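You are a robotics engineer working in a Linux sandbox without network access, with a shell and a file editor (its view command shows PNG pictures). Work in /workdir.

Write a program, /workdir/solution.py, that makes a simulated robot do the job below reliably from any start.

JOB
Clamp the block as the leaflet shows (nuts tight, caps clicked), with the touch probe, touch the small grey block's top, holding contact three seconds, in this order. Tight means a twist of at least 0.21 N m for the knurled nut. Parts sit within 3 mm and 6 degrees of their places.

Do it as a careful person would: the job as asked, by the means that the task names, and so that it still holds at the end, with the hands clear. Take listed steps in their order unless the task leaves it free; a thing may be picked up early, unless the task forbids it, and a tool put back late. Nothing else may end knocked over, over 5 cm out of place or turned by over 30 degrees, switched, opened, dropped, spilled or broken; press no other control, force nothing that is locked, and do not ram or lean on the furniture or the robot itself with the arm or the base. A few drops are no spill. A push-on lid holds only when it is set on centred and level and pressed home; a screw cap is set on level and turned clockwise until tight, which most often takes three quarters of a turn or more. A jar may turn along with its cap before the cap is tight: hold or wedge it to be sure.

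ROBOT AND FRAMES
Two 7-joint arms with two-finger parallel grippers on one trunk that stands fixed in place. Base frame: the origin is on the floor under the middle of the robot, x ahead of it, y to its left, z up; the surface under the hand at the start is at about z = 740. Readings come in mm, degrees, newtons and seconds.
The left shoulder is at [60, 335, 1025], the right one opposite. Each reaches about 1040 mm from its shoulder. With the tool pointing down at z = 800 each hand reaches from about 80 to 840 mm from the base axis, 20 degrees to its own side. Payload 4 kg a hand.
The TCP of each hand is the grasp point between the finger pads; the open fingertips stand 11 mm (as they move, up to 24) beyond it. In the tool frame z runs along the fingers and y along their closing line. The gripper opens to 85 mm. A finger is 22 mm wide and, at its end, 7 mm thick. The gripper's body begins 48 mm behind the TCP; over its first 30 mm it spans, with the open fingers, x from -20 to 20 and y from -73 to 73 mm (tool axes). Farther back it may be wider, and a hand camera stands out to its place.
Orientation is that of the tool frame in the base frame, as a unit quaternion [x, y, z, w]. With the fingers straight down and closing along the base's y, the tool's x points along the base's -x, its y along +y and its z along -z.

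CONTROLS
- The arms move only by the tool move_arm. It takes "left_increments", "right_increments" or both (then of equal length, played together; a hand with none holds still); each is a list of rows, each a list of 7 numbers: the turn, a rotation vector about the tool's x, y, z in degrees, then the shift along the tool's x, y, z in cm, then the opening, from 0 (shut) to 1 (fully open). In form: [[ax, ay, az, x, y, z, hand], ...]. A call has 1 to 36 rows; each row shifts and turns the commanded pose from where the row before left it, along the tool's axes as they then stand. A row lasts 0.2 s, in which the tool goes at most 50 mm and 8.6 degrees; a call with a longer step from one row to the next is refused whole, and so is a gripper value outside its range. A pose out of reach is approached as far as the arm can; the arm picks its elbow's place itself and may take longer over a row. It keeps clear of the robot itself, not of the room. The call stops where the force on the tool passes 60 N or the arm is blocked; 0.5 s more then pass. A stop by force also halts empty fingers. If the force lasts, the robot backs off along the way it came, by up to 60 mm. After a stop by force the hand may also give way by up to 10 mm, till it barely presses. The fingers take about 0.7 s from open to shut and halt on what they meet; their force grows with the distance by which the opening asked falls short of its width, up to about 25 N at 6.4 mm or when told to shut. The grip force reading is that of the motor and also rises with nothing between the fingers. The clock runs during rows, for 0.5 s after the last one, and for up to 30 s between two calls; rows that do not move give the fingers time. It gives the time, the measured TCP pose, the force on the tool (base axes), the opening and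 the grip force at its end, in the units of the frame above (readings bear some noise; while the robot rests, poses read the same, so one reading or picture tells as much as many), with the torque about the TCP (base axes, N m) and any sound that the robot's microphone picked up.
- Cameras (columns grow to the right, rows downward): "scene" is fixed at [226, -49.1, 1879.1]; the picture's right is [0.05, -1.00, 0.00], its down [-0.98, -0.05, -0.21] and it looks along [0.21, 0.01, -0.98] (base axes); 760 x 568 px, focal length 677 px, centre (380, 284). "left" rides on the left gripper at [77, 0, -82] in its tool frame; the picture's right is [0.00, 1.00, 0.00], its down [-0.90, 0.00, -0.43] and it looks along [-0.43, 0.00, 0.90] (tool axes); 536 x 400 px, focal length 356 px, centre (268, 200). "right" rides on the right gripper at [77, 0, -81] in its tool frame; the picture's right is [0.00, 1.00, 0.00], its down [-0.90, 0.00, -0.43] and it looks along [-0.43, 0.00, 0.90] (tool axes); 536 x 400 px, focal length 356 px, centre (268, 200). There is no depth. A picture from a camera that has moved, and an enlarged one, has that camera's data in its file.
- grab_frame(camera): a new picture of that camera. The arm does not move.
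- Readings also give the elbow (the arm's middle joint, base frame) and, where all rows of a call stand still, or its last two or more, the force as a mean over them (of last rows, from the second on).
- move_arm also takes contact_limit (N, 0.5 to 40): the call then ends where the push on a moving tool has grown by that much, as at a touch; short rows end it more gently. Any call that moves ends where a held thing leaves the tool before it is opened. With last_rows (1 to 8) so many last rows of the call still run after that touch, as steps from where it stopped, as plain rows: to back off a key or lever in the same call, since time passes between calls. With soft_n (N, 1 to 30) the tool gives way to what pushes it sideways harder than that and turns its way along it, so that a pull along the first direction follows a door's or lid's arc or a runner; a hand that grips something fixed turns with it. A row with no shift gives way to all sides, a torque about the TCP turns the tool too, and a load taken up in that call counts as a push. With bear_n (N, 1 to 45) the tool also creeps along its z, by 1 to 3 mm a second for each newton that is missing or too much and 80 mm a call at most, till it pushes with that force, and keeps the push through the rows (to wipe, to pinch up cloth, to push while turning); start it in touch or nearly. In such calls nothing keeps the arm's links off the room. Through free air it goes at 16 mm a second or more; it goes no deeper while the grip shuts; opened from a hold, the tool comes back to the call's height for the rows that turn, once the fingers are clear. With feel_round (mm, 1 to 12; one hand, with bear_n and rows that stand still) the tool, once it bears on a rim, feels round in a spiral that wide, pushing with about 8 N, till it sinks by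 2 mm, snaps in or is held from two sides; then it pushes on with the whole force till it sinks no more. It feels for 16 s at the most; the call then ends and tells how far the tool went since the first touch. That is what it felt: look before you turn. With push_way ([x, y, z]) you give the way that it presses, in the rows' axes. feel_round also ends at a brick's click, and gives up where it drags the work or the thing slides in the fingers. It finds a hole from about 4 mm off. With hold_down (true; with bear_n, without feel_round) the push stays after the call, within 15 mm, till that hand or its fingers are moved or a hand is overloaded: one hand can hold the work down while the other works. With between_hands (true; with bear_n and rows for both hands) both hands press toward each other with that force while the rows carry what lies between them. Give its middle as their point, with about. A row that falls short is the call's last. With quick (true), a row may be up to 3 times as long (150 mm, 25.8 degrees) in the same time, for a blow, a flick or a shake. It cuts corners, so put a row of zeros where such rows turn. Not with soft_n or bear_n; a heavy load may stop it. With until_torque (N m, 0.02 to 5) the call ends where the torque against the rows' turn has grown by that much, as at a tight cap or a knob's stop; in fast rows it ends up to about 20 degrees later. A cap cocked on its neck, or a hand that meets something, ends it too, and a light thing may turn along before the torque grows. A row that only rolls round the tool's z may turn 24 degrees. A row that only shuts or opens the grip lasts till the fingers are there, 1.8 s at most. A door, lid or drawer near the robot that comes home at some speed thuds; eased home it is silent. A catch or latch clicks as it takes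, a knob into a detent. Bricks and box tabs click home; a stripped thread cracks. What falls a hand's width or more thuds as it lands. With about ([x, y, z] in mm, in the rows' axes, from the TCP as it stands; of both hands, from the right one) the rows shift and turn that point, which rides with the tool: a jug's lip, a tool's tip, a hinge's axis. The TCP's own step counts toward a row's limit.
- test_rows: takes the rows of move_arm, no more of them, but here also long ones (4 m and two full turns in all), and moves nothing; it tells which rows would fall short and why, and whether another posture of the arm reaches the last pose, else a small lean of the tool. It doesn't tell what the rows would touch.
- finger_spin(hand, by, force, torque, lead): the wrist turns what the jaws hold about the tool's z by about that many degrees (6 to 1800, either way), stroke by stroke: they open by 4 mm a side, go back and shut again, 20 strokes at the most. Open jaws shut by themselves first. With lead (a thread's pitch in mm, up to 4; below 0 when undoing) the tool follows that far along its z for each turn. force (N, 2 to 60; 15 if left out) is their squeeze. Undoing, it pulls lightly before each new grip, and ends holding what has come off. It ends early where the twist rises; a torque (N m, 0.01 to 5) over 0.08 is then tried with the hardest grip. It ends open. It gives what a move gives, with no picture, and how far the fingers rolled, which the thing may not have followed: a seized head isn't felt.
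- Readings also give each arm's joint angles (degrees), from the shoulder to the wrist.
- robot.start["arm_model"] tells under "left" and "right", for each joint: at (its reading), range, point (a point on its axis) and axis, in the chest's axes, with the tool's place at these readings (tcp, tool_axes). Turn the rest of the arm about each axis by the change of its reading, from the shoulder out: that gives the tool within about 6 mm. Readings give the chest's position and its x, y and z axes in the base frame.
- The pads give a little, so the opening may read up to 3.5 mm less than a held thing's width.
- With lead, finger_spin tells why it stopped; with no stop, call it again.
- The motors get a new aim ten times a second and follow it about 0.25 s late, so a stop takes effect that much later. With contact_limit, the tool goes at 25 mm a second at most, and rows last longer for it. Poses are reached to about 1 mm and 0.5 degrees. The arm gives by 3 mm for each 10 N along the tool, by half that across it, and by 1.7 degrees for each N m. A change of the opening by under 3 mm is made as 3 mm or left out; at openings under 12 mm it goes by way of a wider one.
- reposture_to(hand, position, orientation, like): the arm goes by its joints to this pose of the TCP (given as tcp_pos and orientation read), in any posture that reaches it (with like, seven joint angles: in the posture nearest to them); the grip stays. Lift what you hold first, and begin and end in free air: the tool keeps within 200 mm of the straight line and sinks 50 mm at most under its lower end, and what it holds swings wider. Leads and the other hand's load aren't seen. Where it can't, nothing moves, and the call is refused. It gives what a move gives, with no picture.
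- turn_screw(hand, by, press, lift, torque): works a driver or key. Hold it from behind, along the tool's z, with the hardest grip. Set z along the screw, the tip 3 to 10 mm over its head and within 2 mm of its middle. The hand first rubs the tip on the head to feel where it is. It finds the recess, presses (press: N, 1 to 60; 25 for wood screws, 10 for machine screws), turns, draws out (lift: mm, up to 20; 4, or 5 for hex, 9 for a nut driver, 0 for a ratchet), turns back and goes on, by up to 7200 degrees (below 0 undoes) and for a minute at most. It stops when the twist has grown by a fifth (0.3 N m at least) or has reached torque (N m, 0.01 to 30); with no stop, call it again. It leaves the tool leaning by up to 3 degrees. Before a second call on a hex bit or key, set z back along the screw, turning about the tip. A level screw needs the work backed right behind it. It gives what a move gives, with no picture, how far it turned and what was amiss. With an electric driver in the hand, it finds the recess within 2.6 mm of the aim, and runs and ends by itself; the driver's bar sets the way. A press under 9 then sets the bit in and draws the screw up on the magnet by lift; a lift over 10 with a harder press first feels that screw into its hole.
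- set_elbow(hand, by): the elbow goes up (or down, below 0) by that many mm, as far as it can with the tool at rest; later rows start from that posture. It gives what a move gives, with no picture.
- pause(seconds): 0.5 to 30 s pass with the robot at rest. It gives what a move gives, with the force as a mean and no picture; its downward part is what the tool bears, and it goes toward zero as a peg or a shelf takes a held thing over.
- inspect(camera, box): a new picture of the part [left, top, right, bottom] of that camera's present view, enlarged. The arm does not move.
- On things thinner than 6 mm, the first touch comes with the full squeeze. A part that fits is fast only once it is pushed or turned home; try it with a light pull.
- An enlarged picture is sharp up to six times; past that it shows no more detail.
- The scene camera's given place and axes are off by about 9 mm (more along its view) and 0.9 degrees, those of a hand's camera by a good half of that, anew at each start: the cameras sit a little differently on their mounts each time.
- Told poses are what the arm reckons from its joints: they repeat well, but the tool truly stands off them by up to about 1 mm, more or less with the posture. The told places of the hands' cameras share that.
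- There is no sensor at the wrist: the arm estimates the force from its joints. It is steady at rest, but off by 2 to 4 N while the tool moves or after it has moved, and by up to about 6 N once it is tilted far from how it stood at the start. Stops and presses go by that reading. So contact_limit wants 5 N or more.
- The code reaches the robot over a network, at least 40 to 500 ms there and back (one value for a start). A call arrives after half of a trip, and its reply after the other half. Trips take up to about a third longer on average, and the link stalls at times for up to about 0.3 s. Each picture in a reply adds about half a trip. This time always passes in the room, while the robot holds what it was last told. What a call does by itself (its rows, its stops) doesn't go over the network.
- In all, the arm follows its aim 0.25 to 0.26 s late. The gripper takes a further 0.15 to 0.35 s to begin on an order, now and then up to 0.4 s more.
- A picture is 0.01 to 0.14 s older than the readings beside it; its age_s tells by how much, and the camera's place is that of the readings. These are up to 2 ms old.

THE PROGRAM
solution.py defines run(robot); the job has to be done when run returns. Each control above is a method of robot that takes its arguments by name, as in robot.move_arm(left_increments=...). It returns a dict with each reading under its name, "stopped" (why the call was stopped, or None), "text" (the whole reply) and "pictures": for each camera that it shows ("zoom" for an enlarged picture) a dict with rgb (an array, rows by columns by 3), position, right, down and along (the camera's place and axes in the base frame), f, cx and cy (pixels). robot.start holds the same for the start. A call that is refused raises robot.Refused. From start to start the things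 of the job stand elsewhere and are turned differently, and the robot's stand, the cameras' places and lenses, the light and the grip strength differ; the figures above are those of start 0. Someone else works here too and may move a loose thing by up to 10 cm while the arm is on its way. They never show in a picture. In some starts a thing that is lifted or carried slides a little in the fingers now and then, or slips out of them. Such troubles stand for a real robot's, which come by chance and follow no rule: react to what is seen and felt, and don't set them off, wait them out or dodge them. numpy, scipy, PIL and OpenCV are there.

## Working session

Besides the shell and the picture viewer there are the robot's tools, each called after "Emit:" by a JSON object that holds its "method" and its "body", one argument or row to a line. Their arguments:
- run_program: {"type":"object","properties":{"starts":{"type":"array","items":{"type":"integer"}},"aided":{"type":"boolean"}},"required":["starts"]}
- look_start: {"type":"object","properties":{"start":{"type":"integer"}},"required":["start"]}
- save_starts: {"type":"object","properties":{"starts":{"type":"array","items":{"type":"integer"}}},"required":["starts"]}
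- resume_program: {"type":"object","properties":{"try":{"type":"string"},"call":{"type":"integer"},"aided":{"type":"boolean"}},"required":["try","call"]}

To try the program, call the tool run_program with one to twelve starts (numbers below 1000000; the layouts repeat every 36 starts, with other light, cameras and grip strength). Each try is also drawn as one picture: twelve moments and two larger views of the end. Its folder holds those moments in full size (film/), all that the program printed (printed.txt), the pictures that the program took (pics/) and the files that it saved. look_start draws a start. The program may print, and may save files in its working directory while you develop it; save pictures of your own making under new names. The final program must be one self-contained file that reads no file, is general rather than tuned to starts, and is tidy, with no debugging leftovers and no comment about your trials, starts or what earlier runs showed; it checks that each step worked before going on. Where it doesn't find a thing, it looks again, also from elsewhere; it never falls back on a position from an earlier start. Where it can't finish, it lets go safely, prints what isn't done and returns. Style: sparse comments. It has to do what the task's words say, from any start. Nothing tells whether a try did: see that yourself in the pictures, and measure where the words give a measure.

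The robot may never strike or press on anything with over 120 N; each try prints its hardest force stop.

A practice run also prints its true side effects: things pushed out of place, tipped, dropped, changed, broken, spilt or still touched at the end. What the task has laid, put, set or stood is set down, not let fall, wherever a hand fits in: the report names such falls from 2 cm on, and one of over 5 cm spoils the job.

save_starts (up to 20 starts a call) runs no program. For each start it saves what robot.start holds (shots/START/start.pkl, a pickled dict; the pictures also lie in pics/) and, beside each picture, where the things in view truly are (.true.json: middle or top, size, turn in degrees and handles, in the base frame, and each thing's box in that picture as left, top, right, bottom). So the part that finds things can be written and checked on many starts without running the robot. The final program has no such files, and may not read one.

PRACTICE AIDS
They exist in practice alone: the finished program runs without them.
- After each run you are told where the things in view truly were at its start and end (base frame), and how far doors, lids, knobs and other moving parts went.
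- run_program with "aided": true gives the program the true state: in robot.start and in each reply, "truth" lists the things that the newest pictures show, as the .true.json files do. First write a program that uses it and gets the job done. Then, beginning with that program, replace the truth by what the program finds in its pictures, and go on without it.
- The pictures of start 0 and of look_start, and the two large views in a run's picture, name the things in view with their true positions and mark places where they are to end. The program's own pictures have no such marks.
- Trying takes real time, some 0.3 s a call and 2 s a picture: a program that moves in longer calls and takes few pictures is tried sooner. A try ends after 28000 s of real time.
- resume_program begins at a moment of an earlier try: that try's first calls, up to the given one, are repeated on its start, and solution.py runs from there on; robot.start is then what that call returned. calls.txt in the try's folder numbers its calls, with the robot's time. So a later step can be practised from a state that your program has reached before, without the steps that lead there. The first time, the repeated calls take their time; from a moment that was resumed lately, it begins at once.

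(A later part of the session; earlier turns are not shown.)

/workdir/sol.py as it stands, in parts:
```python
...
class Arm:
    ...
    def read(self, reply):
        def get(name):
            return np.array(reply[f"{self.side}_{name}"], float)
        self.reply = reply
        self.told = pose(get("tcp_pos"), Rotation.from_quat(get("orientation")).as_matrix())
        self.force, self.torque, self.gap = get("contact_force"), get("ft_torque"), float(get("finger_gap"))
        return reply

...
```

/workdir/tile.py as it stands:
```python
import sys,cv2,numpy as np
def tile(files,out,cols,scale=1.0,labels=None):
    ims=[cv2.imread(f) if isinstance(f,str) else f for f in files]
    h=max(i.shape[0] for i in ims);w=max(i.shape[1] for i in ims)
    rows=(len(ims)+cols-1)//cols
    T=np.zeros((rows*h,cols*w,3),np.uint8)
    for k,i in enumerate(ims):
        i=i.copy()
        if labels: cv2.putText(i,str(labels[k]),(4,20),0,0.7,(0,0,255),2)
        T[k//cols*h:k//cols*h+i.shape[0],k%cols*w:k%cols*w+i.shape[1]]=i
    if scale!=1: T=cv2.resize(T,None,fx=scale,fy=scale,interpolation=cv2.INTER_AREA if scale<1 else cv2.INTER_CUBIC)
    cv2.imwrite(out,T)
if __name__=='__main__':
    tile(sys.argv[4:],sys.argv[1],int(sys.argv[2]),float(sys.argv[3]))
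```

Emit:
{"method": "run_program", "body": {
  "starts": [0,1,2,3]
}}

```text
start 0: the program ran to its end; ended at 449 s after 282 calls; force stops 0; side effects: none; picture: runs/014_start0/film.png
truly, at the start (base frame, mm): locating pin middle [688.0, 126.0, 760.0], turned -99.0 degrees; locating pin middle [440.0, 7.0, 760.0], turned -17.0 degrees; locating pin middle [337.0, 303.0, 760.0], turned 54.0 degrees; locating pin middle [580.0, 85.0, 763.0], turned 92.0 degrees; copper chill plate middle [485.0, -238.0, 755.0], turned -90.0 degrees; small grey block middle [599.0, -339.0, 773.0], turned 158.0 degrees; heel post middle [637.0, 315.0, 753.0], turned 150.0 degrees; brass bush middle [530.0, -12.0, 764.0], turned -99.0 degrees; small strap clamp middle [335.0, -107.0, 746.0], turned 133.0 degrees; thick washer middle [564.0, 151.0, 767.0], turned 90.0 degrees; heel post middle [395.0, 366.0, 753.0], turned 62.0 degrees; brass bush middle [417.0, 284.0, 746.0], turned 148.0 degrees; small strap clamp middle [296.0, -300.0, 746.0], turned 3.0 degrees; thick washer middle [564.0, 197.0, 767.0], turned 90.0 degrees; knurled nut middle [689.0, -63.0, 748.0], turned -85.0 degrees; spatter cap middle [542.0, 35.0, 766.0], turned 143.0 degrees
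truly, at the end (base frame, mm): locating pin middle [580.0, 15.0, 763.0], turned -110.0 degrees; locating pin middle [580.0, -55.0, 763.0], turned -32.0 degrees; locating pin middle [510.0, -55.0, 763.0], turned 9.0 degrees; locating pin middle [510.0, 15.0, 763.0], turned 93.0 degrees; copper chill plate middle [546.0, -20.0, 761.0], turned -90.0 degrees; small grey block middle [545.0, -20.0, 795.0], turned -90.0 degrees; heel post middle [637.0, 315.0, 753.0], turned 150.0 degrees; brass bush middle [545.0, 50.0, 764.0], turned -100.0 degrees; small strap clamp middle [335.0, -107.0, 746.0], turned 133.0 degrees; thick washer middle [564.0, 151.0, 767.0], turned 90.0 degrees; heel post middle [450.0, 365.0, 753.0], turned 120.0 degrees; brass bush middle [545.0, -90.0, 764.0], turned 119.0 degrees; small strap clamp middle [296.0, -300.0, 746.0], turned 3.0 degrees; thick washer middle [564.0, 197.0, 767.0], turned 90.0 degrees; knurled nut middle [689.0, -63.0, 748.0], turned -85.0 degrees; spatter cap middle [324.0, -10.0, 748.0], turned 113.0 degrees

start 1: the program ran to its end; ended at 443 s after 272 calls; force stops 0; side effects: none; picture: runs/014_start1/film.png
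truly, at the start (base frame, mm): locating pin middle [695.0, 253.0, 760.0], turned 62.0 degrees; locating pin middle [732.0, 293.0, 760.0], turned -40.0 degrees; locating pin middle [421.0, 228.0, 760.0], turned 123.0 degrees; locating pin middle [828.0, 292.0, 760.0], turned 136.0 degrees; copper chill plate middle [540.0, -135.0, 755.0], turned -91.0 degrees; small grey block middle [690.0, -138.0, 773.0], turned 116.0 degrees; heel post middle [482.0, 85.0, 753.0], turned 85.0 degrees; brass bush middle [483.0, 271.0, 746.0], turned 148.0 degrees; small strap clamp middle [445.0, -6.0, 746.0], turned -101.0 degrees; thick washer middle [614.0, 251.0, 767.0], turned 90.0 degrees; heel post middle [446.0, 149.0, 753.0], turned 147.0 degrees; brass bush middle [577.0, 95.0, 764.0], turned -158.0 degrees; small strap clamp middle [729.0, -88.0, 746.0], turned -38.0 degrees; thick washer middle [614.0, 297.0, 767.0], turned 90.0 degrees; knurled nut middle [738.0, 59.0, 748.0], turned -111.0 degrees; spatter cap middle [561.0, -3.0, 766.0], turned -125.0 degrees
truly, at the end (base frame, mm): locating pin middle [630.0, 46.0, 763.0], turned 16.0 degrees; locating pin middle [630.0, 115.0, 763.0], turned -48.0 degrees; locating pin middle [560.0, 115.0, 763.0], turned 93.0 degrees; locating pin middle [560.0, 45.0, 763.0], turned 150.0 degrees; copper chill plate middle [595.0, 81.0, 761.0], turned -90.0 degrees; small grey block middle [595.0, 80.0, 795.0], turned -90.0 degrees; heel post middle [482.0, 85.0, 753.0], turned 85.0 degrees; brass bush middle [595.0, 10.0, 764.0], turned 114.0 degrees; small strap clamp middle [445.0, -6.0, 746.0], turned -101.0 degrees; thick washer middle [614.0, 251.0, 767.0], turned 90.0 degrees; heel post middle [471.0, 216.0, 748.0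], turned 155.0 degrees; brass bush middle [595.0, 150.0, 764.0], turned -162.0 degrees; small strap clamp middle [729.0, -88.0, 746.0], turned -38.0 degrees; thick washer middle [614.0, 297.0, 767.0], turned 90.0 degrees; knurled nut middle [738.0, 59.0, 748.0], turned -111.0 degrees; spatter cap middle [370.0, 51.0, 748.0], turned -110.0 degrees

start 2: the program ran to its end; ended at 367 s after 230 calls; force stops 0; side effects: none; picture: runs/014_start2/film.png
truly, at the start (base frame, mm): locating pin middle [455.0, 261.0, 760.0], turned 11.0 degrees; locating pin middle [490.0, 90.0, 760.0], turned -9.0 degrees; locating pin middle [700.0, 215.0, 760.0], turned -177.0 degrees; locating pin middle [437.0, 186.0, 760.0], turned -166.0 degrees; copper chill plate middle [603.0, -137.0, 755.0], turned -87.0 degrees; small grey block middle [476.0, -29.0, 771.0], turned 19.0 degrees; heel post middle [747.0, 18.0, 753.0], turned -126.0 degrees; brass bush middle [684.0, 136.0, 764.0], turned 49.0 degrees; small strap clamp middle [749.0, -200.0, 746.0], turned 124.0 degrees; thick washer middle [664.0, 251.0, 767.0], turned 90.0 degrees; heel post middle [470.0, 382.0, 753.0], turned -20.0 degrees; brass bush middle [531.0, 146.0, 746.0], turned -121.0 degrees; small strap clamp middle [770.0, -109.0, 746.0], turned 164.0 degrees; thick washer middle [664.0, 297.0, 767.0], turned 90.0 degrees; knurled nut middle [677.0, 38.0, 766.0], turned -154.0 degrees; spatter cap middle [497.0, 255.0, 748.0], turned -33.0 degrees
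truly, at the end (base frame, mm): locating pin middle [680.0, 115.0, 763.0], turned 6.0 degrees; locating pin middle [680.0, 45.0, 763.0], turned 153.0 degrees; locating pin middle [610.0, 115.0, 763.0], turned -150.0 degrees; copper chill plate middle [580.0, -97.0, 758.0], turned -101.0 degrees; small grey block middle [476.0, -29.0, 771.0], turned 19.0 degrees; heel post middle [747.0, 18.0, 753.0], turned -126.0 degrees; brass bush middle [645.0, 151.0, 764.0], turned 53.0 degrees; small strap clamp middle [749.0, -200.0, 746.0], turned 124.0 degrees; heel post middle [470.0, 382.0, 753.0], turned -20.0 degrees; brass bush middle [645.0, 11.0, 764.0], turned -136.0 degrees; small strap clamp middle [770.0, -109.0, 746.0], turned 164.0 degrees; knurled nut middle [350.0, -91.0, 748.0], turned 19.0 degrees; spatter cap middle [603.0, 265.0, 766.0], turned 23.0 degrees; touch probe middle [452.0, -151.0, 753.0], turned 142.0 degrees; white hose middle [512.0, -315.0, 744.0]; white hose plug middle [660.0, -315.0, 747.0], turned 90.0 degrees

start 3: the program ran to its end; ended at 329 s after 207 calls; force stops 0; side effects: none; picture: runs/014_start3/film.png
truly, at the start (base frame, mm): locating pin middle [488.0, 101.0, 760.0], turned 137.0 degrees; locating pin middle [447.0, 157.0, 760.0], turned -30.0 degrees; locating pin middle [542.0, -40.0, 760.0], turned -9.0 degrees; locating pin middle [398.0, 199.0, 760.0], turned -145.0 degrees; copper chill plate middle [600.0, -134.0, 755.0], turned -94.0 degrees; small grey block middle [741.0, -237.0, 771.0], turned -86.0 degrees; heel post middle [473.0, 258.0, 753.0], turned 92.0 degrees; brass bush middle [522.0, 180.0, 746.0], turned 13.0 degrees; small strap clamp middle [674.0, -241.0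, 746.0], turned 5.0 degrees; thick washer middle [664.0, 251.0, 767.0], turned 90.0 degrees; heel post middle [448.0, 421.0, 753.0], turned -151.0 degrees; brass bush middle [783.0, 149.0, 746.0], turned 104.0 degrees; small strap clamp middle [467.0, 14.0, 746.0], turned 118.0 degrees; thick washer middle [664.0, 297.0, 767.0], turned 90.0 degrees; knurled nut middle [776.0, 366.0, 748.0], turned -40.0 degrees; spatter cap middle [780.0, 270.0, 748.0], turned 133.0 degrees
truly, at the end (base frame, mm): locating pin middle [680.0, 115.0, 763.0], turned 153.0 degrees; locating pin middle [680.0, 45.0, 763.0], turned -45.0 degrees; locating pin middle [610.0, 115.0, 763.0], turned 35.0 degrees; locating pin middle [610.0, 45.0, 763.0], turned -159.0 degrees; copper chill plate middle [600.0, -134.0, 755.0], turned -94.0 degrees; small grey block middle [741.0, -237.0, 771.0], turned -86.0 degrees; heel post middle [473.0, 258.0, 753.0], turned 92.0 degrees; brass bush middle [645.0, 150.0, 764.0], turned 18.0 degrees; small strap clamp middle [674.0, -241.0, 746.0], turned 5.0 degrees; thick washer middle [664.0, 251.0, 767.0], turned 90.0 degrees; heel post middle [448.0, 421.0, 753.0], turned -151.0 degrees; brass bush middle [645.0, 10.0, 764.0], turned 29.0 degrees; small strap clamp middle [467.0, 14.0, 746.0], turned 118.0 degrees; thick washer middle [664.0, 297.0, 767.0], turned 90.0 degrees; knurled nut middle [776.0, 366.0, 748.0], turned -40.0 degrees; spatter cap middle [780.0, 270.0, 748.0], turned 133.0 degrees
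```

```bash
cd /workdir; cut -c1-260 runs/014_start0/log.txt | head -90; for s in 0 1 2 3; do tail -12 runs/014_start$s/log.txt | cut -c1-250; done
```

```text
49 77/74/7 plate [544.54 -20.79 758.  ] 0.004504658405613506 [-0.55 -0.45  0.24] 
49 77/121/30 survey [<plate [484.4, -238.8, 754.8] t0 h89 m0.66>, <probe [734.0, -343.8, 751.7] t91 h106 m0.52>, <clamp [334.7, -107.9, 746.0] t0 h-46 m0.85>, <clamp [295.6, -301.3, 746.0] t0 h-176 m0.82>, <washer [563.1, 196.1, 767.1] t0 h-36 m0.80>, <washer 
55 110/146/32 examine [ 576.   -327.79  747.  ] <block [598.7, -339.4, 772.9] t2 h158 m0.47> [34, 35, 36] [n001]
62 124/160/35 examine [564.   197.21 747.  ] <nut [560.8, 194.5, 751.6] t0 h-144 m0.08> [37, 36, 36] [n002]
68 134/170/37 examine [441.     5.21 775.  ] <pin [439.2, 5.9, 760.5] t0 h-72 m0.65> [36, 36, 36] [n003]
68 134/170/38 == checkpoint 68 
68 134/171/38 aside 10.9 right grip 0 c0.5 <cap [503.6, 27.7, 766.1] t0 h45 m0.63> (c0.2 yaw45 tilt0 open27 rise0.0) -> <cap [379.5, -40.4, 748.0] t0 h0 m1.00> (c0.2 yaw45 tilt0 open27 rise0.0) 
71 144/179/38 sight <cap [503.7, 28.9, 766.1] t0 h50 m0.64> [ 0.1   1.19 -0.  ] [n004]
73 147/182/38 down None [-0.32  0.22 -0.76] [ 0.4 -0.1  2.3] 
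74 148/183/38 shut 15.7 16 [-0.32  0.22 -0.76] [ 0.4 -0.2  2.3] 
79 157/192/38 set down None [-0.33  0.37 -0.8 ] [-0.8 -1.7  3.5] 
82 160/195/39 aside 13.1 right grip 0 c0.5 <cap [541.8, 34.3, 766.1] t0 h-73 m0.60> (c2.3 yaw75 tilt0 open23 rise0.0) -> <cap [324.5, -10.4, 748.0] t0 h0 m1.00> (c0.4 yaw45 tilt0 open27 rise0.0) 
84 163/198/39 sight <cap [541.8, 34.1, 766.1] t0 h-69 m0.47> [ 0.03 -0.28  0.  ] [n005]
86 166/199/39 down None [-0.49  0.01 -1.46] [-0.1 -1.1 -0.4] 
87 168/200/39 shut 15.7 16 [-0.49  0.01 -1.26] [-0.2 -1.1 -0.5] 
92 176/208/40 set down None [-0.74  0.28 -1.  ] [ 0.  -2.9  4.8] 
95 180/211/40 aside 11.5 right grip 0 c0.6 <bush [529.3, -13.2, 763.8] t0 h-69 m0.80> (c0.0 yaw29 tilt0 open29 rise0.0) -> <bush [344.5, 124.6, 745.7] t0 h0 m1.00> (c0.8 yaw59 tilt0 open29 rise0.0) 
97 183/214/41 sight <bush [529.3, -12.8, 763.8] t0 h-78 m0.55> [-0.06  0.4   0.  ] [n006]
99 186/216/41 down None [-0.68  0.12 -2.07] [ 0.6 -0.7  1. ] 
100 187/217/41 shut 18.0 17.6 [-0.58  0.12 -1.87] [ 0.7 -0.5  1.2] 
105 196/227/41 set down None [-0.95 -0.31 -1.41] [-0.4 -2.1  2.5] 
108 200/231/41 == checkpoint 108 
108 200/231/42 hop 10.0 left grip 0 c0.0 <pin [687.1, 125.5, 760.5] t0 h-168 m0.60> (c0.0 yaw-15 tilt0 open27 rise0.0) -> <pin [579.5, 14.2, 763.5] t0 h0 m1.00> (c0.0 yaw-30 tilt0 open27 rise0.0) 
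111 208/238/42 sight <pin [687.5, 125.1, 760.5] t0 h-144 m0.54> [ 0.34 -0.4  -0.  ] [n007]
113 211/241/42 down None [-0.8   0.29 -0.55] [-0.4  1.3  1.8] 
114 212/242/42 shut 16.0 16 [-0.9   0.19 -0.45] [-0.5  1.2  2.1] 
119 218/249/42 load 0.03 [ 0.95 -0.14  0.23] [ 0.01  0.1  -0.  ] 15.7 [n008]
120 218/250/42 plate error [-0.63 -0.05 -0.15] [-0.97  0.44 -0.65] [39.4, 52.9, 17.5, 67.6, -15.9, 61.7, 9.2] [n009]
121 220/251/42 over [ 0.3   0.17 -0.06] [2.2 0.6 1.8] 
122 222/253/42 mouth None [-0.    0.07 12.24] [3.4 0.8 2.6] 
123 223/254/42 way stopped in row 3 (left hand): the force on the tool changed by as much as was asked; the commanded pose now lies on the row's line, as far along as the tool got [ 0.6  -0.33 11.14] [2.8 0.7 1.5] 
123 223/254/42 time: 223.1
left_tcp_pos: [578.5, 15.6, 798.0]
left_orientation: [0.966, -0.26, 0.005, 0.0]
left_contact_force: [2.8, 0.7, 1.5]
left_ft_torque: [-0.15, -0.13, 0.1]
left_finger_gap: 15.7
left_gripper_force: 25.1
left_joint angles: [39.5, 53.9, 17.0, 69.4, -16.0, 58.4, 9.3]
left_elbow: [327.1, 118.1, 1271.1]
right_tcp_pos: [475.1, -479.7, 1044.6]
right_orientation: [0.999, 0.0, 0.05, -0.001]
right_contact_force: [-0.1, -2.2, 1.7]
right_ft_torque: [0.18, 0.05, -0.01]
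right_finger_gap: 28.8
right_gripper_force: 0.1
right_joint angles: [5.3, 16.2, 35.8, 90.6, -12.9, 71.6, 32.6]
right_elbow: [181.1, -324.9, 1428.0]
left joints allow a turn about the tool's z of: [210.0, -210.0]
chest position: [0.3, -0.0, 1024.8]
chest axes: [[1.0, 0.0, -0.0001], [0.0, 1.0, 0.0], [0.0001, 0.0, 1.0]]
stopped in row 3 (left hand): the force on the tool changed by as much as was asked; the commanded pose now lies on the row's line, as far along as the tool got 
128 228/259/42 confirm <pin [578.9, 14.0, 763.3] t0 h-57 m0.66> [-0.61 -0.23 -0.17] [n010]
128 228/259/43 hop 10.0 right grip 0 c0.0 <pin [439.2, 5.9, 760.5] t0 h-72 m0.65> (c0.0 yaw45 tilt0 open27 rise0.0) -> <pin [579.5, -55.8, 763.5] t0 h0 m1.00> (c0.0 yaw29 tilt0 open27 rise0.0) 
131 235/265/43 sight <pin [439.6, 5.6, 760.5] t0 h1 m0.52> [ 0.37 -0.23 -0.  ] [n011]
133 239/268/43 down None [ 0.74  0.13 -2.07] [-1.5  0.1  1.4] 
134 240/269/43 shut 16.0 16 [ 0.64  0.23 -0.97] [-1.9 -0.7  1.6] 
139 246/275/43 load 0.47 [0.03 0.05 0.13] [ 0.07 -0.23  0.  ] 16.0 [n012]
140 246/276/43 plate error [-0.08  0.17 -0.25] [ 0.25 -0.04 -0.47] [36.0, 50.4, 16.1, 72.9, -14.4, 58.5, 12.1] [n013]
141 248/277/43 over [ 0.64 -0.23 -0.28] [ 0.9 -1.9 -0.7] 
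142 249/279/43 mouth None [ 0.44  0.07 10.92] [-0.4 -1.9  0.9] 
143 251/280/43 way None [0.54 0.27 2.12] [-0.6 -2.2  0.6] 
144 252/281/43 home None [0.34 0.17 0.12] [-1.3 -2.5  5.1] 
144 252/281/43 time: 251.9
left_tcp_pos: [475.4, 481.3, 1047.9]
left_orientation: [0.999, 0.001, 0.042, -0.002]
left_contact_force: [0.1, 0.5, 1.8]
left_ft_torque: [-0.05, 0.01, 0.01]
left_finger_gap: 26.8
left_gripper_force: 0.1
left_joint angles: [4.3, 16.7, 34.6, 89.2, -12.1, 73.0, 31.8]
left_elbow: [184.0, 327.2, 1427.0]
right_tcp_pos: [580.5, -54.4, 786.6]
right_orientation: [0.966, 0.259, 0.001, 0.002]
right_contact_force: [-1.3, -2.5, 5.1]
right_ft_torque: [0.16, 0.05, 0.1]
right_finger_gap: 16.0
right_gripper_force: 25.3
right_joint angles: [35.7, 52.9, 15.4, 73.9, -14.8, 55.0, 12.3]
right_elbow: [337.1, -138.1, 1276.9]
right joints allow a turn about the tool's z of: [210.0, -210.0]
chest position: [0.1, -0.0, 1024.8]
chest axes: [[1.0, 0.0, 0.0001], [0.0, 1.0, 0.0], [-0.0001, 0.0, 1.0]] 
149 257/285/44 confirm <pin [579.6, -55.5, 762.4] t0 h61 m0.64> [ 0.04  0.31 -1.13] [n014]
149 257/285/44 hop 10.0 left grip 0 c0.0 <pin [580.0, 84.0, 763.5] t0 h148 m0.68> (c0.0 yaw-45 tilt0 open27 rise0.0) -> <pin [509.5, 14.2, 763.5] t0 h0 m1.00> (c0.0 yaw-45 tilt0 open27 rise0.0) 
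152 264/291/44 sight <pin [579.3, 84.0, 763.5] t0 h175 m0.61> [-0.78  0.   -0.  ] [n015]
154 267/294/44 down None [-1.5   1.06  0.26] [0.6 0.3 1.4] 
155 269/296/44 shut 16.0 16 [-1.5   1.16  0.46] [0.6 0.3 2.2] 
160 275/304/44 load 0.41 [-0.07  0.27  0.09] [ 0.01 -0.21  0.  ] 16.0 [n016]
161 275/305/45 plate error [-0.4  -0.35  0.02] [-1.09  0.44  1.16] [42.3, 46.0, 13.5, 82.0, -12.2, 54.1, 19.3] [n017]
    self.travel(arm, hop.place.tool)
    ~~~~~~~~~~~^^^^^^^^^^^^^^^^^^^^^
  File "/workdir/sol.py", line 1534, in travel
    self.rise(arm)
    ~~~~~~~~~^^^^^
  File "/workdir/sol.py", line 1522, in rise
    self.go(arm, shifted(arm.aim, lack * Z), step=25)
    ~~~~~~~^^^^^^^^^^^^^^^^^^^^^^^^^^^^^^^^^^^^^^^^^^
  File "/workdir/sol.py", line 1527, in go
    raise Mishap(f"the {arm.side} arm was stopped: {stopped}")
sol.Mishap: the left arm was stopped: stopped in row 1 (left hand): the held thing left the tool; the commanded pose is now the measured one

272 443/501/49 examine [443.57 148.73 753.35] <post [448.0, 150.9, 753.3] t0 h34 m-0.53> [35, 34, 37] [n038]
Traceback (most recent call last):
  File "solution.py", line 13, in run
    for seat in step: job.fit(seat)
                      ~~~~~~~^^^^^^
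  File "/workdir/sol.py", line 1806, in fit
    self.pick(hop)
    ~~~~~~~~~^^^^^
  File "/workdir/sol.py", line 1731, in pick
    raise Mishap(f"the fingers did not close on the {part.shape.name}")
sol.Mishap: the fingers did not close on the heel post

    self.set_down(hop)
    ~~~~~~~~~~~~~^^^^^
  File "/workdir/sol.py", line 1785, in set_down
    self.travel(arm, hop.place.tool)
    ~~~~~~~~~~~^^^^^^^^^^^^^^^^^^^^^
  File "/workdir/sol.py", line 1536, in travel
    self.go(arm, *way[1:], step=49, degrees=8.5, gap=gap, rest=1)
    ~~~~~~~^^^^^^^^^^^^^^^^^^^^^^^^^^^^^^^^^^^^^^^^^^^^^^^^^^^^^^
  File "/workdir/sol.py", line 1527, in go
    raise Mishap(f"the {arm.side} arm was stopped: {stopped}")
sol.Mishap: the right arm was stopped: stopped in row 4 (right hand): the held thing left the tool; the commanded pose is now the measured one

Traceback (most recent call last):
  File "solution.py", line 13, in run
    for seat in step: job.fit(seat)
                      ~~~~~~~^^^^^^
  File "/workdir/sol.py", line 1806, in fit
    self.pick(hop)
    ~~~~~~~~~^^^^^
  File "/workdir/sol.py", line 1711, in pick
    self.travel(arm, hop.pick.tool, hop.pick.opening)
                     ^^^^^^^^^^^^^
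AttributeError: 'NoneType' object has no attribute 'tool'
```

```bash
cd /workdir; sed -i '/note(arm.reply\["text"\])/d' src/l_job.py; cat > lg <<'E'
#!/bin/bash
grep -E '^[0-9]+ [0-9]+/|Error|Mishap|NOT' runs/$1/log.txt | grep -v ' time: ' | sed -E 's/stopped in row ([0-9]+) \((left|right) hand\): /STOP\1 /; s/; the commanded pose [a-z ,'"'"']*//; s/the force on the tool changed by as much as was asked/touch/; s/ +/ /g; s/\[ /[/g; s/^([0-9]+) ([0-9]+)\/[0-9]+\/[0-9]+/\1 \2/' | cut -c1-${2:-200}
E
chmod +x lg; ./lg 014_start0 | tail -n +45; ./lg 014_start1 | tail -32
```

```text
152 264 sight <pin [579.3, 84.0, 763.5] t0 h175 m0.61> [-0.78 0. -0. ] [n015]
154 267 down None [-1.5 1.06 0.26] [0.6 0.3 1.4] 
155 269 shut 16.0 16 [-1.5 1.16 0.46] [0.6 0.3 2.2] 
160 275 load 0.41 [-0.07 0.27 0.09] [0.01 -0.21 0. ] 16.0 [n016]
161 275 plate error [-0.4 -0.35 0.02] [-1.09 0.44 1.16] [42.3, 46.0, 13.5, 82.0, -12.2, 54.1, 19.3] [n017]
162 276 over [-1.52 0.74 1.82] [0.6 0.1 1.1] 
163 278 mouth None [-0.62 0.34 13.42] [0.5 0.9 3.6] 
164 279 way None [-0.32 0.04 3.62] [2.1 0.1 2.8] 
165 280 home None [-0.32 -0.16 0.82] [2.4 0.5 2.9] 
170 285 confirm <pin [508.7, 14.0, 763.0] t0 h-79 m0.68> [-0.8 -0.23 -0.47] [n018]
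170 285 hop 10.7 left grip 15 c0.0 <pin [336.5, 302.3, 760.5] t0 h24 m0.57> (c0.4 yaw0 tilt15 open27 rise0.0) -> <pin [509.5, -55.8, 763.5] t0 h0 m1.00> (c0.4 yaw-45 tilt14 open27 rise0.0) 
173 289 sight <pin [336.2, 302.1, 760.5] t0 h14 m0.59> [-0.33 -0.16 -0. ] [n019]
175 292 down None [0.57 -0.59 -0.27] [0.4 1.8 3.4] 
176 294 shut 15.7 16 [0.57 -0.59 -0.37] [0.3 1.6 3.4] 
181 301 load 0.61 [-0.15 0.49 0.47] [0.08 -0.5 -0.02] 15.7 [n020]
182 301 plate error [-0.47 -0.32 -0.35] [-1.63 -1.43 0.43] [45.7, 63.6, 13.8, 44.7, -10.5, 87.4, 9.4] [n021]
183 302 over [-1.69 -1.34 0.06] [0.2 1.3 1.6] 
184 304 mouth None [-0.99 -0.04 12.96] [1.9 2.1 5.1] 
185 305 way None [-0.89 -0.04 1.96] [3.4 2.3 3.1] 
186 307 home None [-0.79 0.06 0.06] [2.7 2.3 3.7] 
191 311 confirm <pin [508.7, -56.2, 763.0] t0 h-90 m0.70> [-0.83 -0.43 -0.47] [n022]
191 311 == checkpoint 191 
191 311 hop 13.5 right grip 0 c0.6 <bush [344.5, 124.6, 745.7] t0 h0 m1.00> (c0.8 yaw59 tilt0 open29 rise0.0) -> <bush [544.5, 49.2, 763.7] t0 h0 m1.00> (c2.0 yaw45 tilt0 open25 rise0.0) 
194 320 sight <bush [343.8, 125.5, 745.7] t0 h-19 m0.57> [-0.72 0.86 0. ] [n023]
196 323 down None [0.64 0.22 -0.15] [-0.4 -0.4 1.4] 
197 325 shut 18.0 17.6 [0.64 0.22 -0.25] [-0.5 -0.3 1.3] 
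202 330 load 0.65 [0.9 -0.01 -0.72] [0. -0.04 0. ] 17.3 [n024]
203 330 plate error [0.32 0.31 -0.1 ] [-0.07 0.17 -0.15] [40.8, 50.5, 6.4, 62.8, -5.5, 66.6, 10.4] [n025]
204 332 over [0.01 0.06 0.41] [-0.3 -1.3 1. ] 
205 334 mouth None [-0.09 -0.14 53.81] [-1. -0.8 0. ] 
206 338 way None [0.01 0.16 1.91] [-1. -1.1 0.2] 
207 339 home None [0.21 0.26 0.51] [-2.1 -2.3 4.3] 
212 344 confirm <bush [545.6, 50.0, 765.6] t0 h42 m0.59> [1.02 0.75 1.89] [n026]
212 344 hop 13.8 left grip 0 c0.6 <bush [416.5, 283.4, 745.8] t0 h-81 m0.78> (c0.9 yaw-14 tilt0 open29 rise0.0) -> <bush [544.5, -90.8, 763.7] t0 h0 m1.00> (c2.2 yaw-45 tilt0 open25 rise0.0) 
215 350 sight <bush [416.3, 283.0, 745.8] t0 h-144 m0.61> [-0.21 -0.33 0. ] [n027]
217 354 down None [-0.58 -0.3 -0.98] [0.8 2. 1.3] 
218 355 shut 18.0 17.6 [-0.58 -0.3 -0.68] [1.1 2.3 1.6] 
223 362 load 0.69 [0.64 0.32 -0.77] [-0.01 -0.21 -0. ] 18.0 [n028]
224 362 plate error [-0.23 -0.04 -0.09] [-2.19 -0.67 0.38] [46.8, 54.6, 14.8, 54.9, -12.9, 71.8, 11.2] [n029]
225 363 over [-2.05 -0.69 -0.1 ] [0.2 0.3 2.7] 
226 365 mouth None [-0.55 -0.49 57.3 ] [-0.5 0.6 4.9] 
227 369 way None [-0.25 -0.39 3.1 ] [3.9 -0.4 3.9] 
228 370 home None [-0.15 -0.29 0.8 ] [3.6 0.4 4.9] 
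233 375 confirm <bush [544.7, -91.9, 766.9] t0 h-72 m0.58> [0.2 -1.07 3.19] [n030]
233 375 == checkpoint 233 
233 375 hop 12.5 right grip 0 c0.0 <plate [484.4, -238.8, 754.8] t0 h89 m0.66> (c1.4 yaw89 tilt0 open63 rise0.0) -> <plate [544.5, -20.8, 761.0] t0 h90 m1.00> (c1.1 yaw90 tilt0 open63 rise0.0) 
236 384 sight <plate [484.8, -238.8, 754.8] t0 h90 m0.80> [0.35 0.02 -0. ] [n031]
238 387 down None [0.49 0.27 -0.78] [-0.3 -2.4 0.9] 
239 388 shut 52.0 52 [-0.01 0.17 -0.88] [0. -2.3 0.6] 
244 394 load 0.69 [0.04 -0.04 0.34] [0.02 -0.03 0.05] 52.0 [n032]
245 394 plate error [-0.02 0.4 -0.31] [0.14 -0.4 -0.46] [32.6, 48.1, 0.4, 75.9, -0.4, 55.7, 57.9] [n033]
246 396 over [-0.19 -0.52 -0.42] [-1.4 -2.1 -1.1] 
247 398 mouth None [0.31 -0.22 22.18] [-0.1 -0.1 -1.7] 
248 400 way None [0.41 -0.22 1.18] [-0.6 -1. -1.2] 
249 401 home None [0.31 -0.22 -0.12] [-0.7 -2.5 3.8] 
254 406 confirm <plate [545.0, -20.5, 760.2] t0 h90 m0.74> [0.49 0.33 -0.84] [n034]
254 406 == checkpoint 254 
254 406 hop 10.7 right grip 0 c0.0 <block [598.7, -339.4, 772.9] t2 h158 m0.47> (c0.5 yaw-21 tilt2 open31 rise0.0) -> <block [544.5, -20.8, 795.0] t0 h90 m1.00> (c0.2 yaw90 tilt0 open31 rise0.0) 
256 411 sight <block [598.2, -339.2, 772.9] t2 h158 m0.52> [-0.45 0.14 -0. ] [n035]
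258 415 down None [0.2 -0.59 -0.75] [-1.3 -0.9 2. ] 
259 416 shut 20.0 20 [0.2 -0.29 -0.45] [-0.3 0.5 1.5] 
264 425 load 0.46 [0.16 -0.02 -0.02] [0.01 -0. -0.01] 20.0 [n036]
265 425 plate error [0.09 0.41 -0.1 ] [0.71 -1. -0.69] [32.3, 45.7, 0.0, 73.9, -0.1, 60.2, 57.7] [n037]
266 427 over [0.22 -0.61 -1.05] [-1.3 -1.6 -4.8] 
267 429 mouth None [0.12 -0.51 15.15] [-1.2 -0.5 -4.9] 
268 430 way None [0.32 -0.71 1.35] [-1.8 -1.5 -3.4] 
269 432 home None [0.22 -0.61 -0.15] [-0.3 -1.1 -1.2] 
274 436 confirm <block [544.6, -20.1, 795.6] t0 h90 m0.50> [0.06 0.69 0.56] [n038]
274 436 == checkpoint 274 
274 436 hop 11.7 left grip 0 c0.7 <post [393.9, 365.4, 753.4] t0 h-58 m0.72> (c0.9 yaw0 tilt0 open30 rise0.0) -> <post [544.5, 84.2, 756.4] t0 h0 m1.00> (c0.1 yaw-59 tilt0 open30 rise0.0) 
277 443 sight <post [394.0, 364.7, 753.4] t0 h-54 m0.72> [0.09 -0.7 0. ] [n039]
279 446 down None [-1.17 -0.41 -1.14] [-0.3 0.6 2.5] 
280 447 shut 18.7 19 [-0.37 -0.41 -0.84] [-1.4 1.4 1.9] 
 raise Mishap(f"the {arm.side} arm was stopped: {stopped}")
sol.Mishap: the left arm was stopped: STOP1 the held thing left the tool
215 348 == checkpoint 215 
215 348 hop 16.3 right grip 0 c0.0 <plate [538.4, -135.4, 754.6] t0 h88 m0.66> (c5.3 yaw88 tilt0 open57 rise0.0) -> <plate [593.1, 80.0, 761.0] t0 h90 m1.00> (c1.0 yaw90 tilt0 open63 rise0.0) 
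218 356 sight <plate [538.2, -135.6, 754.6] t0 h88 m0.80> [-0.22 -0.11 -0. ] [n029]
220 359 down None [0.11 0.17 -0.94] [-1.3 1.3 2.4] 
221 360 shut 52.0 52 [0.11 0.07 -0.84] [-0.8 1.7 2.5] 
226 367 load 0.59 [-0.39 0.19 0.19] [-0. -0.03 -0.01] 52.0 [n030]
227 367 plate error [-0.35 -0.19 0.3 ] [0.02 0.34 0.28] [31.6, 63.8, -18.5, 43.6, 17.0, 74.5, 45.3] [n031]
228 368 over [0.35 0.2 -0.58] [0. -0.8 -2. ] 
229 370 mouth None [-0.25 -0. 22.12] [0.4 -0.2 -0.9] 
230 372 way None [0.05 0.1 2.02] [0.4 -0.8 -1.1] 
231 374 home None [0.45 0.5 2.02] [1. 0.5 4.2] 
236 379 confirm <plate [592.5, 80.1, 760.2] t0 h90 m0.74> [-0.62 0.13 -0.75] [n032]
236 379 == checkpoint 236 
236 379 hop 11.0 right grip 0 c0.0 <block [688.1, -138.1, 772.9] t2 h115 m0.37> (c0.9 yaw-64 tilt2 open31 rise0.0) -> <block [593.1, 80.0, 795.0] t0 h90 m1.00> (c0.2 yaw90 tilt0 open31 rise0.0) 
239 388 sight <block [688.3, -138.1, 772.9] t2 h115 m0.50> [0.2 -0.04 -0. ] [n033]
241 392 down None [0.61 0.02 -1.89] [0.3 0.4 2.5] 
242 394 shut 20.0 20 [0.51 -0.08 -1.49] [0.1 0.5 2.6] 
248 406 load 0.43 [0.26 0.03 -0.12] [-0.01 0.14 0.01] 20.0 [n034]
249 406 plate error [-0.28 -0.13 -0.17] [0.5 -0.56 -0.14] [32.8, 61.6, -15.1, 41.3, 13.6, 78.2, 46.9] [n035]
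250 408 over [0.92 -0.14 -1.73] [-1.5 1.6 -3.4] 
251 410 mouth None [0.82 -0.24 15.07] [-0.6 0.6 -5.2] 
252 412 way None [0.72 -0.14 1.07] [-0.5 2. -4.3] 
253 413 home None [1.02 -0.14 0.37] [-1.2 1.9 2.2] 
258 418 confirm <block [593.0, 80.5, 797.4] t0 h90 m0.36> [-0.12 0.49 2.38] [n036]
258 418 == checkpoint 258 
258 418 hop 10.8 left grip 0 c0.7 <post [443.6, 148.7, 753.4] t0 h7 m0.81> (c0.0 yaw-30 tilt0 open30 rise0.0) -> <post [593.0, 185.0, 756.4] t0 h0 m1.00> (c0.1 yaw-59 tilt0 open30 rise0.0) 
261 426 sight <post [443.7, 148.6, 753.4] t0 h14 m0.73> [0.09 -0.09 0. ] [n037]
263 430 down None [0.9 0.43 -0.19] [-0.7 0.9 1.1] 
264 431 shut 0.0 19 [1. 0.53 -0.09] [-0.5 0.9 1.1] 
272 443 examine [443.57 148.73 753.35] <post [448.0, 150.9, 753.3] t0 h34 m-0.53> [35, 34, 37] [n038]
 raise Mishap(f"the fingers did not close on the {part.shape.name}")
sol.Mishap: the fingers did not close on the heel post
```

```bash
cd /workdir; ./lg 014_start2 | tail -8; ./lg 014_start3 | tail -3;  ./lg 014_start3 2000 | sed -n 2p; python3 tile.py v/a.png 6 1 $(ls runs/014_start0/n/*.jpg | python3 -c "
import sys,cv2
print(' '.join(f for f in sys.stdin.read().split() if cv2.imread(f).shape[0]==300 and not f.endswith(('001.jpg','002.jpg','003.jpg'))))" ) ; python3 - <<'E'
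import cv2,glob
from tile import tile
fs=sorted(glob.glob('/workdir/runs/014_start0/n/*.jpg'))[3:]
ims=[(f[-7:-4],cv2.imread(f)) for f in fs]; ims=[(l,i[:,:300]) for l,i in ims if i.shape[0]==300]
tile([i for l,i in ims],'/workdir/v/a.png',7,0.85,[l for l,i in ims])
E
```

```text
221 349 == checkpoint 221 
221 349 hop 28.5 right grip 0 c0.0 <plate [602.6, -137.6, 754.5] t0 h93 m0.64> (c2.4 yaw93 tilt0 open59 rise0.0) -> <plate [389.6, 190.1, 743.0] t0 h0 m1.00> (c3.1 yaw0 tilt0 open63 rise0.0) 
224 358 sight <plate [602.9, -138.3, 754.5] t0 h93 m0.79> [0.33 -0.73 -0. ] [n030]
226 360 down None [0.31 0.03 -1.07] [0.3 -0.8 -0.3] 
227 362 shut 52.1 52 [0.11 0.03 -0.97] [0.2 -1. -0.2] 
230 367 >> heard: thud 
 raise Mishap(f"the {arm.side} arm was stopped: {stopped}")
sol.Mishap: the right arm was stopped: STOP4 the held thing left the tool
207 328 == checkpoint 207 
207 328 hop NO_HOP 
AttributeError: 'NoneType' object has no attribute 'tool'
49 76 survey [<plate [599.6, -134.1, 754.7] t0 h86 m0.67>, <probe [773.1, -137.4, 752.6] t91 h-66 m0.60>, <clamp [466.5, 14.5, 746.0] t0 h-61 m0.88>, <clamp [673.6, -241.1, 746.0] t0 h-174 m0.86>, <washer [663.0, 297.6, 767.1] t0 h-26 m0.93>, <washer [663.1, 251.6, 767.1] t0 h-71 m0.78>, <post [471.6, 258.3, 753.3] t0 h-33 m0.75>, <cap [758.3, 49.5, 748.1] t0 h-174 m0.70>, <bush [781.9, 149.6, 745.8] t0 h-177 m0.86>, <bush [520.9, 180.2, 745.8] t0 h36 m0.85>, <cap [778.7, 270.7, 748.1] t0 h-118 m0.72>, <nut [775.1, 366.7, 748.1] t0 h96 m0.81>, <nut [503.6, 352.5, 748.1] t0 h138 m0.84>, <pin [541.1, -40.4, 760.5] t0 h-1 m0.69>, <pin [487.6, 100.9, 760.5] t0 h8 m0.69>, <pin [445.8, 157.6, 760.5] t0 h-11 m0.65>, <pin [396.8, 199.0, 760.5] t0 h-21 m0.64>] [<rack [641.3, 320.5, 749.0] t0 h0 m0.70>, <rack [626.8, -137.4, 746.0] t0 h0 m0.64>,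 <holder [599.8, -239.4, 767.0] t0 h-173 m0.65>] 
```

View /workdir/v/a.png

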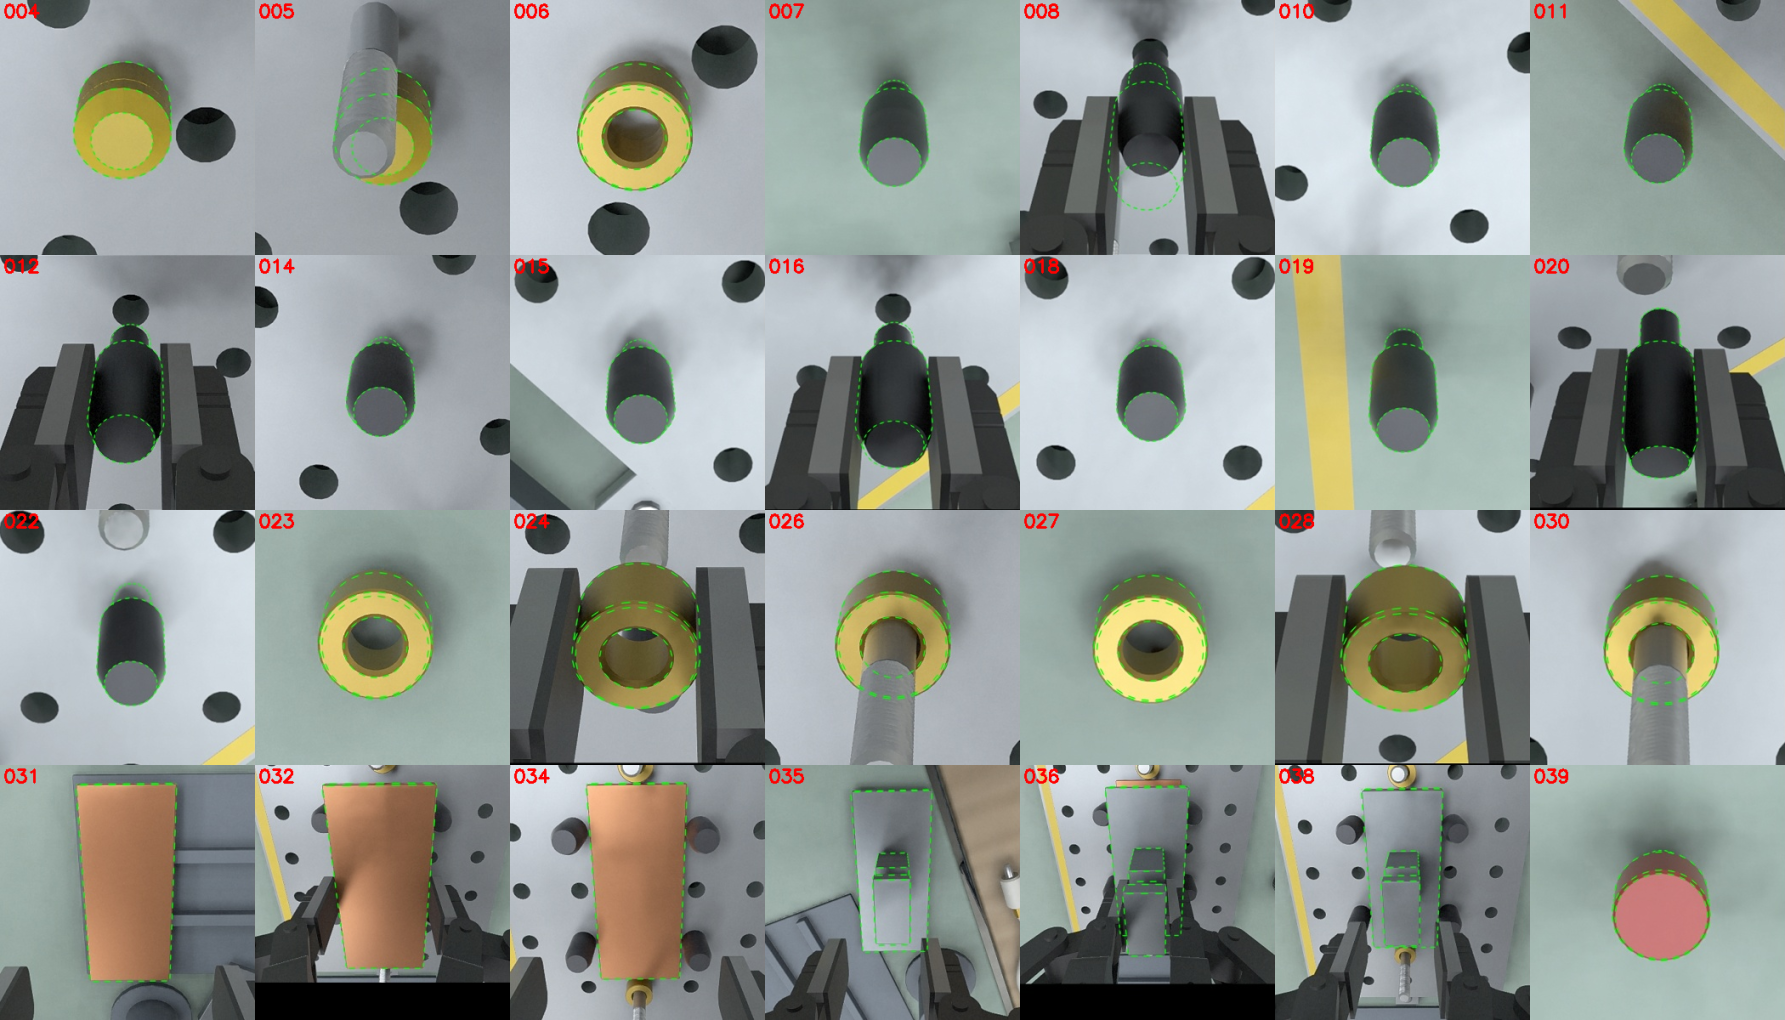

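```bash
cd /workdir; ls runs/014_start0/ runs/014_start0/film | head -40; python3 tile.py v/a.png 3 0.8 runs/014_start0/film/$(ls runs/014_start0/film | tail -1) runs/014_start1/film/$(ls runs/014_start1/film | tail -1) runs/014_start2/film/$(ls runs/014_start2/film | tail -1); tail -3 runs/014_start0/calls.txt
```

```text
runs/014_start0/:
c108.pkl
c191.pkl
c233.pkl
c254.pkl
c274.pkl
c68.pkl
calls.txt
film
film.png
log.txt
n
pics
printed.txt
solution.py

runs/014_start0/film:
00_0s.png
01_22s.png
02_52s.png
03_74s.png
04_118s.png
05_153s.png
06_183s.png
07_232s.png
08_275s.png
09_323s.png
10_400s.png
11_449s.png
280 447.4 s move_arm
281 448.8 s move_arm
282 449.3 s move_arm
```

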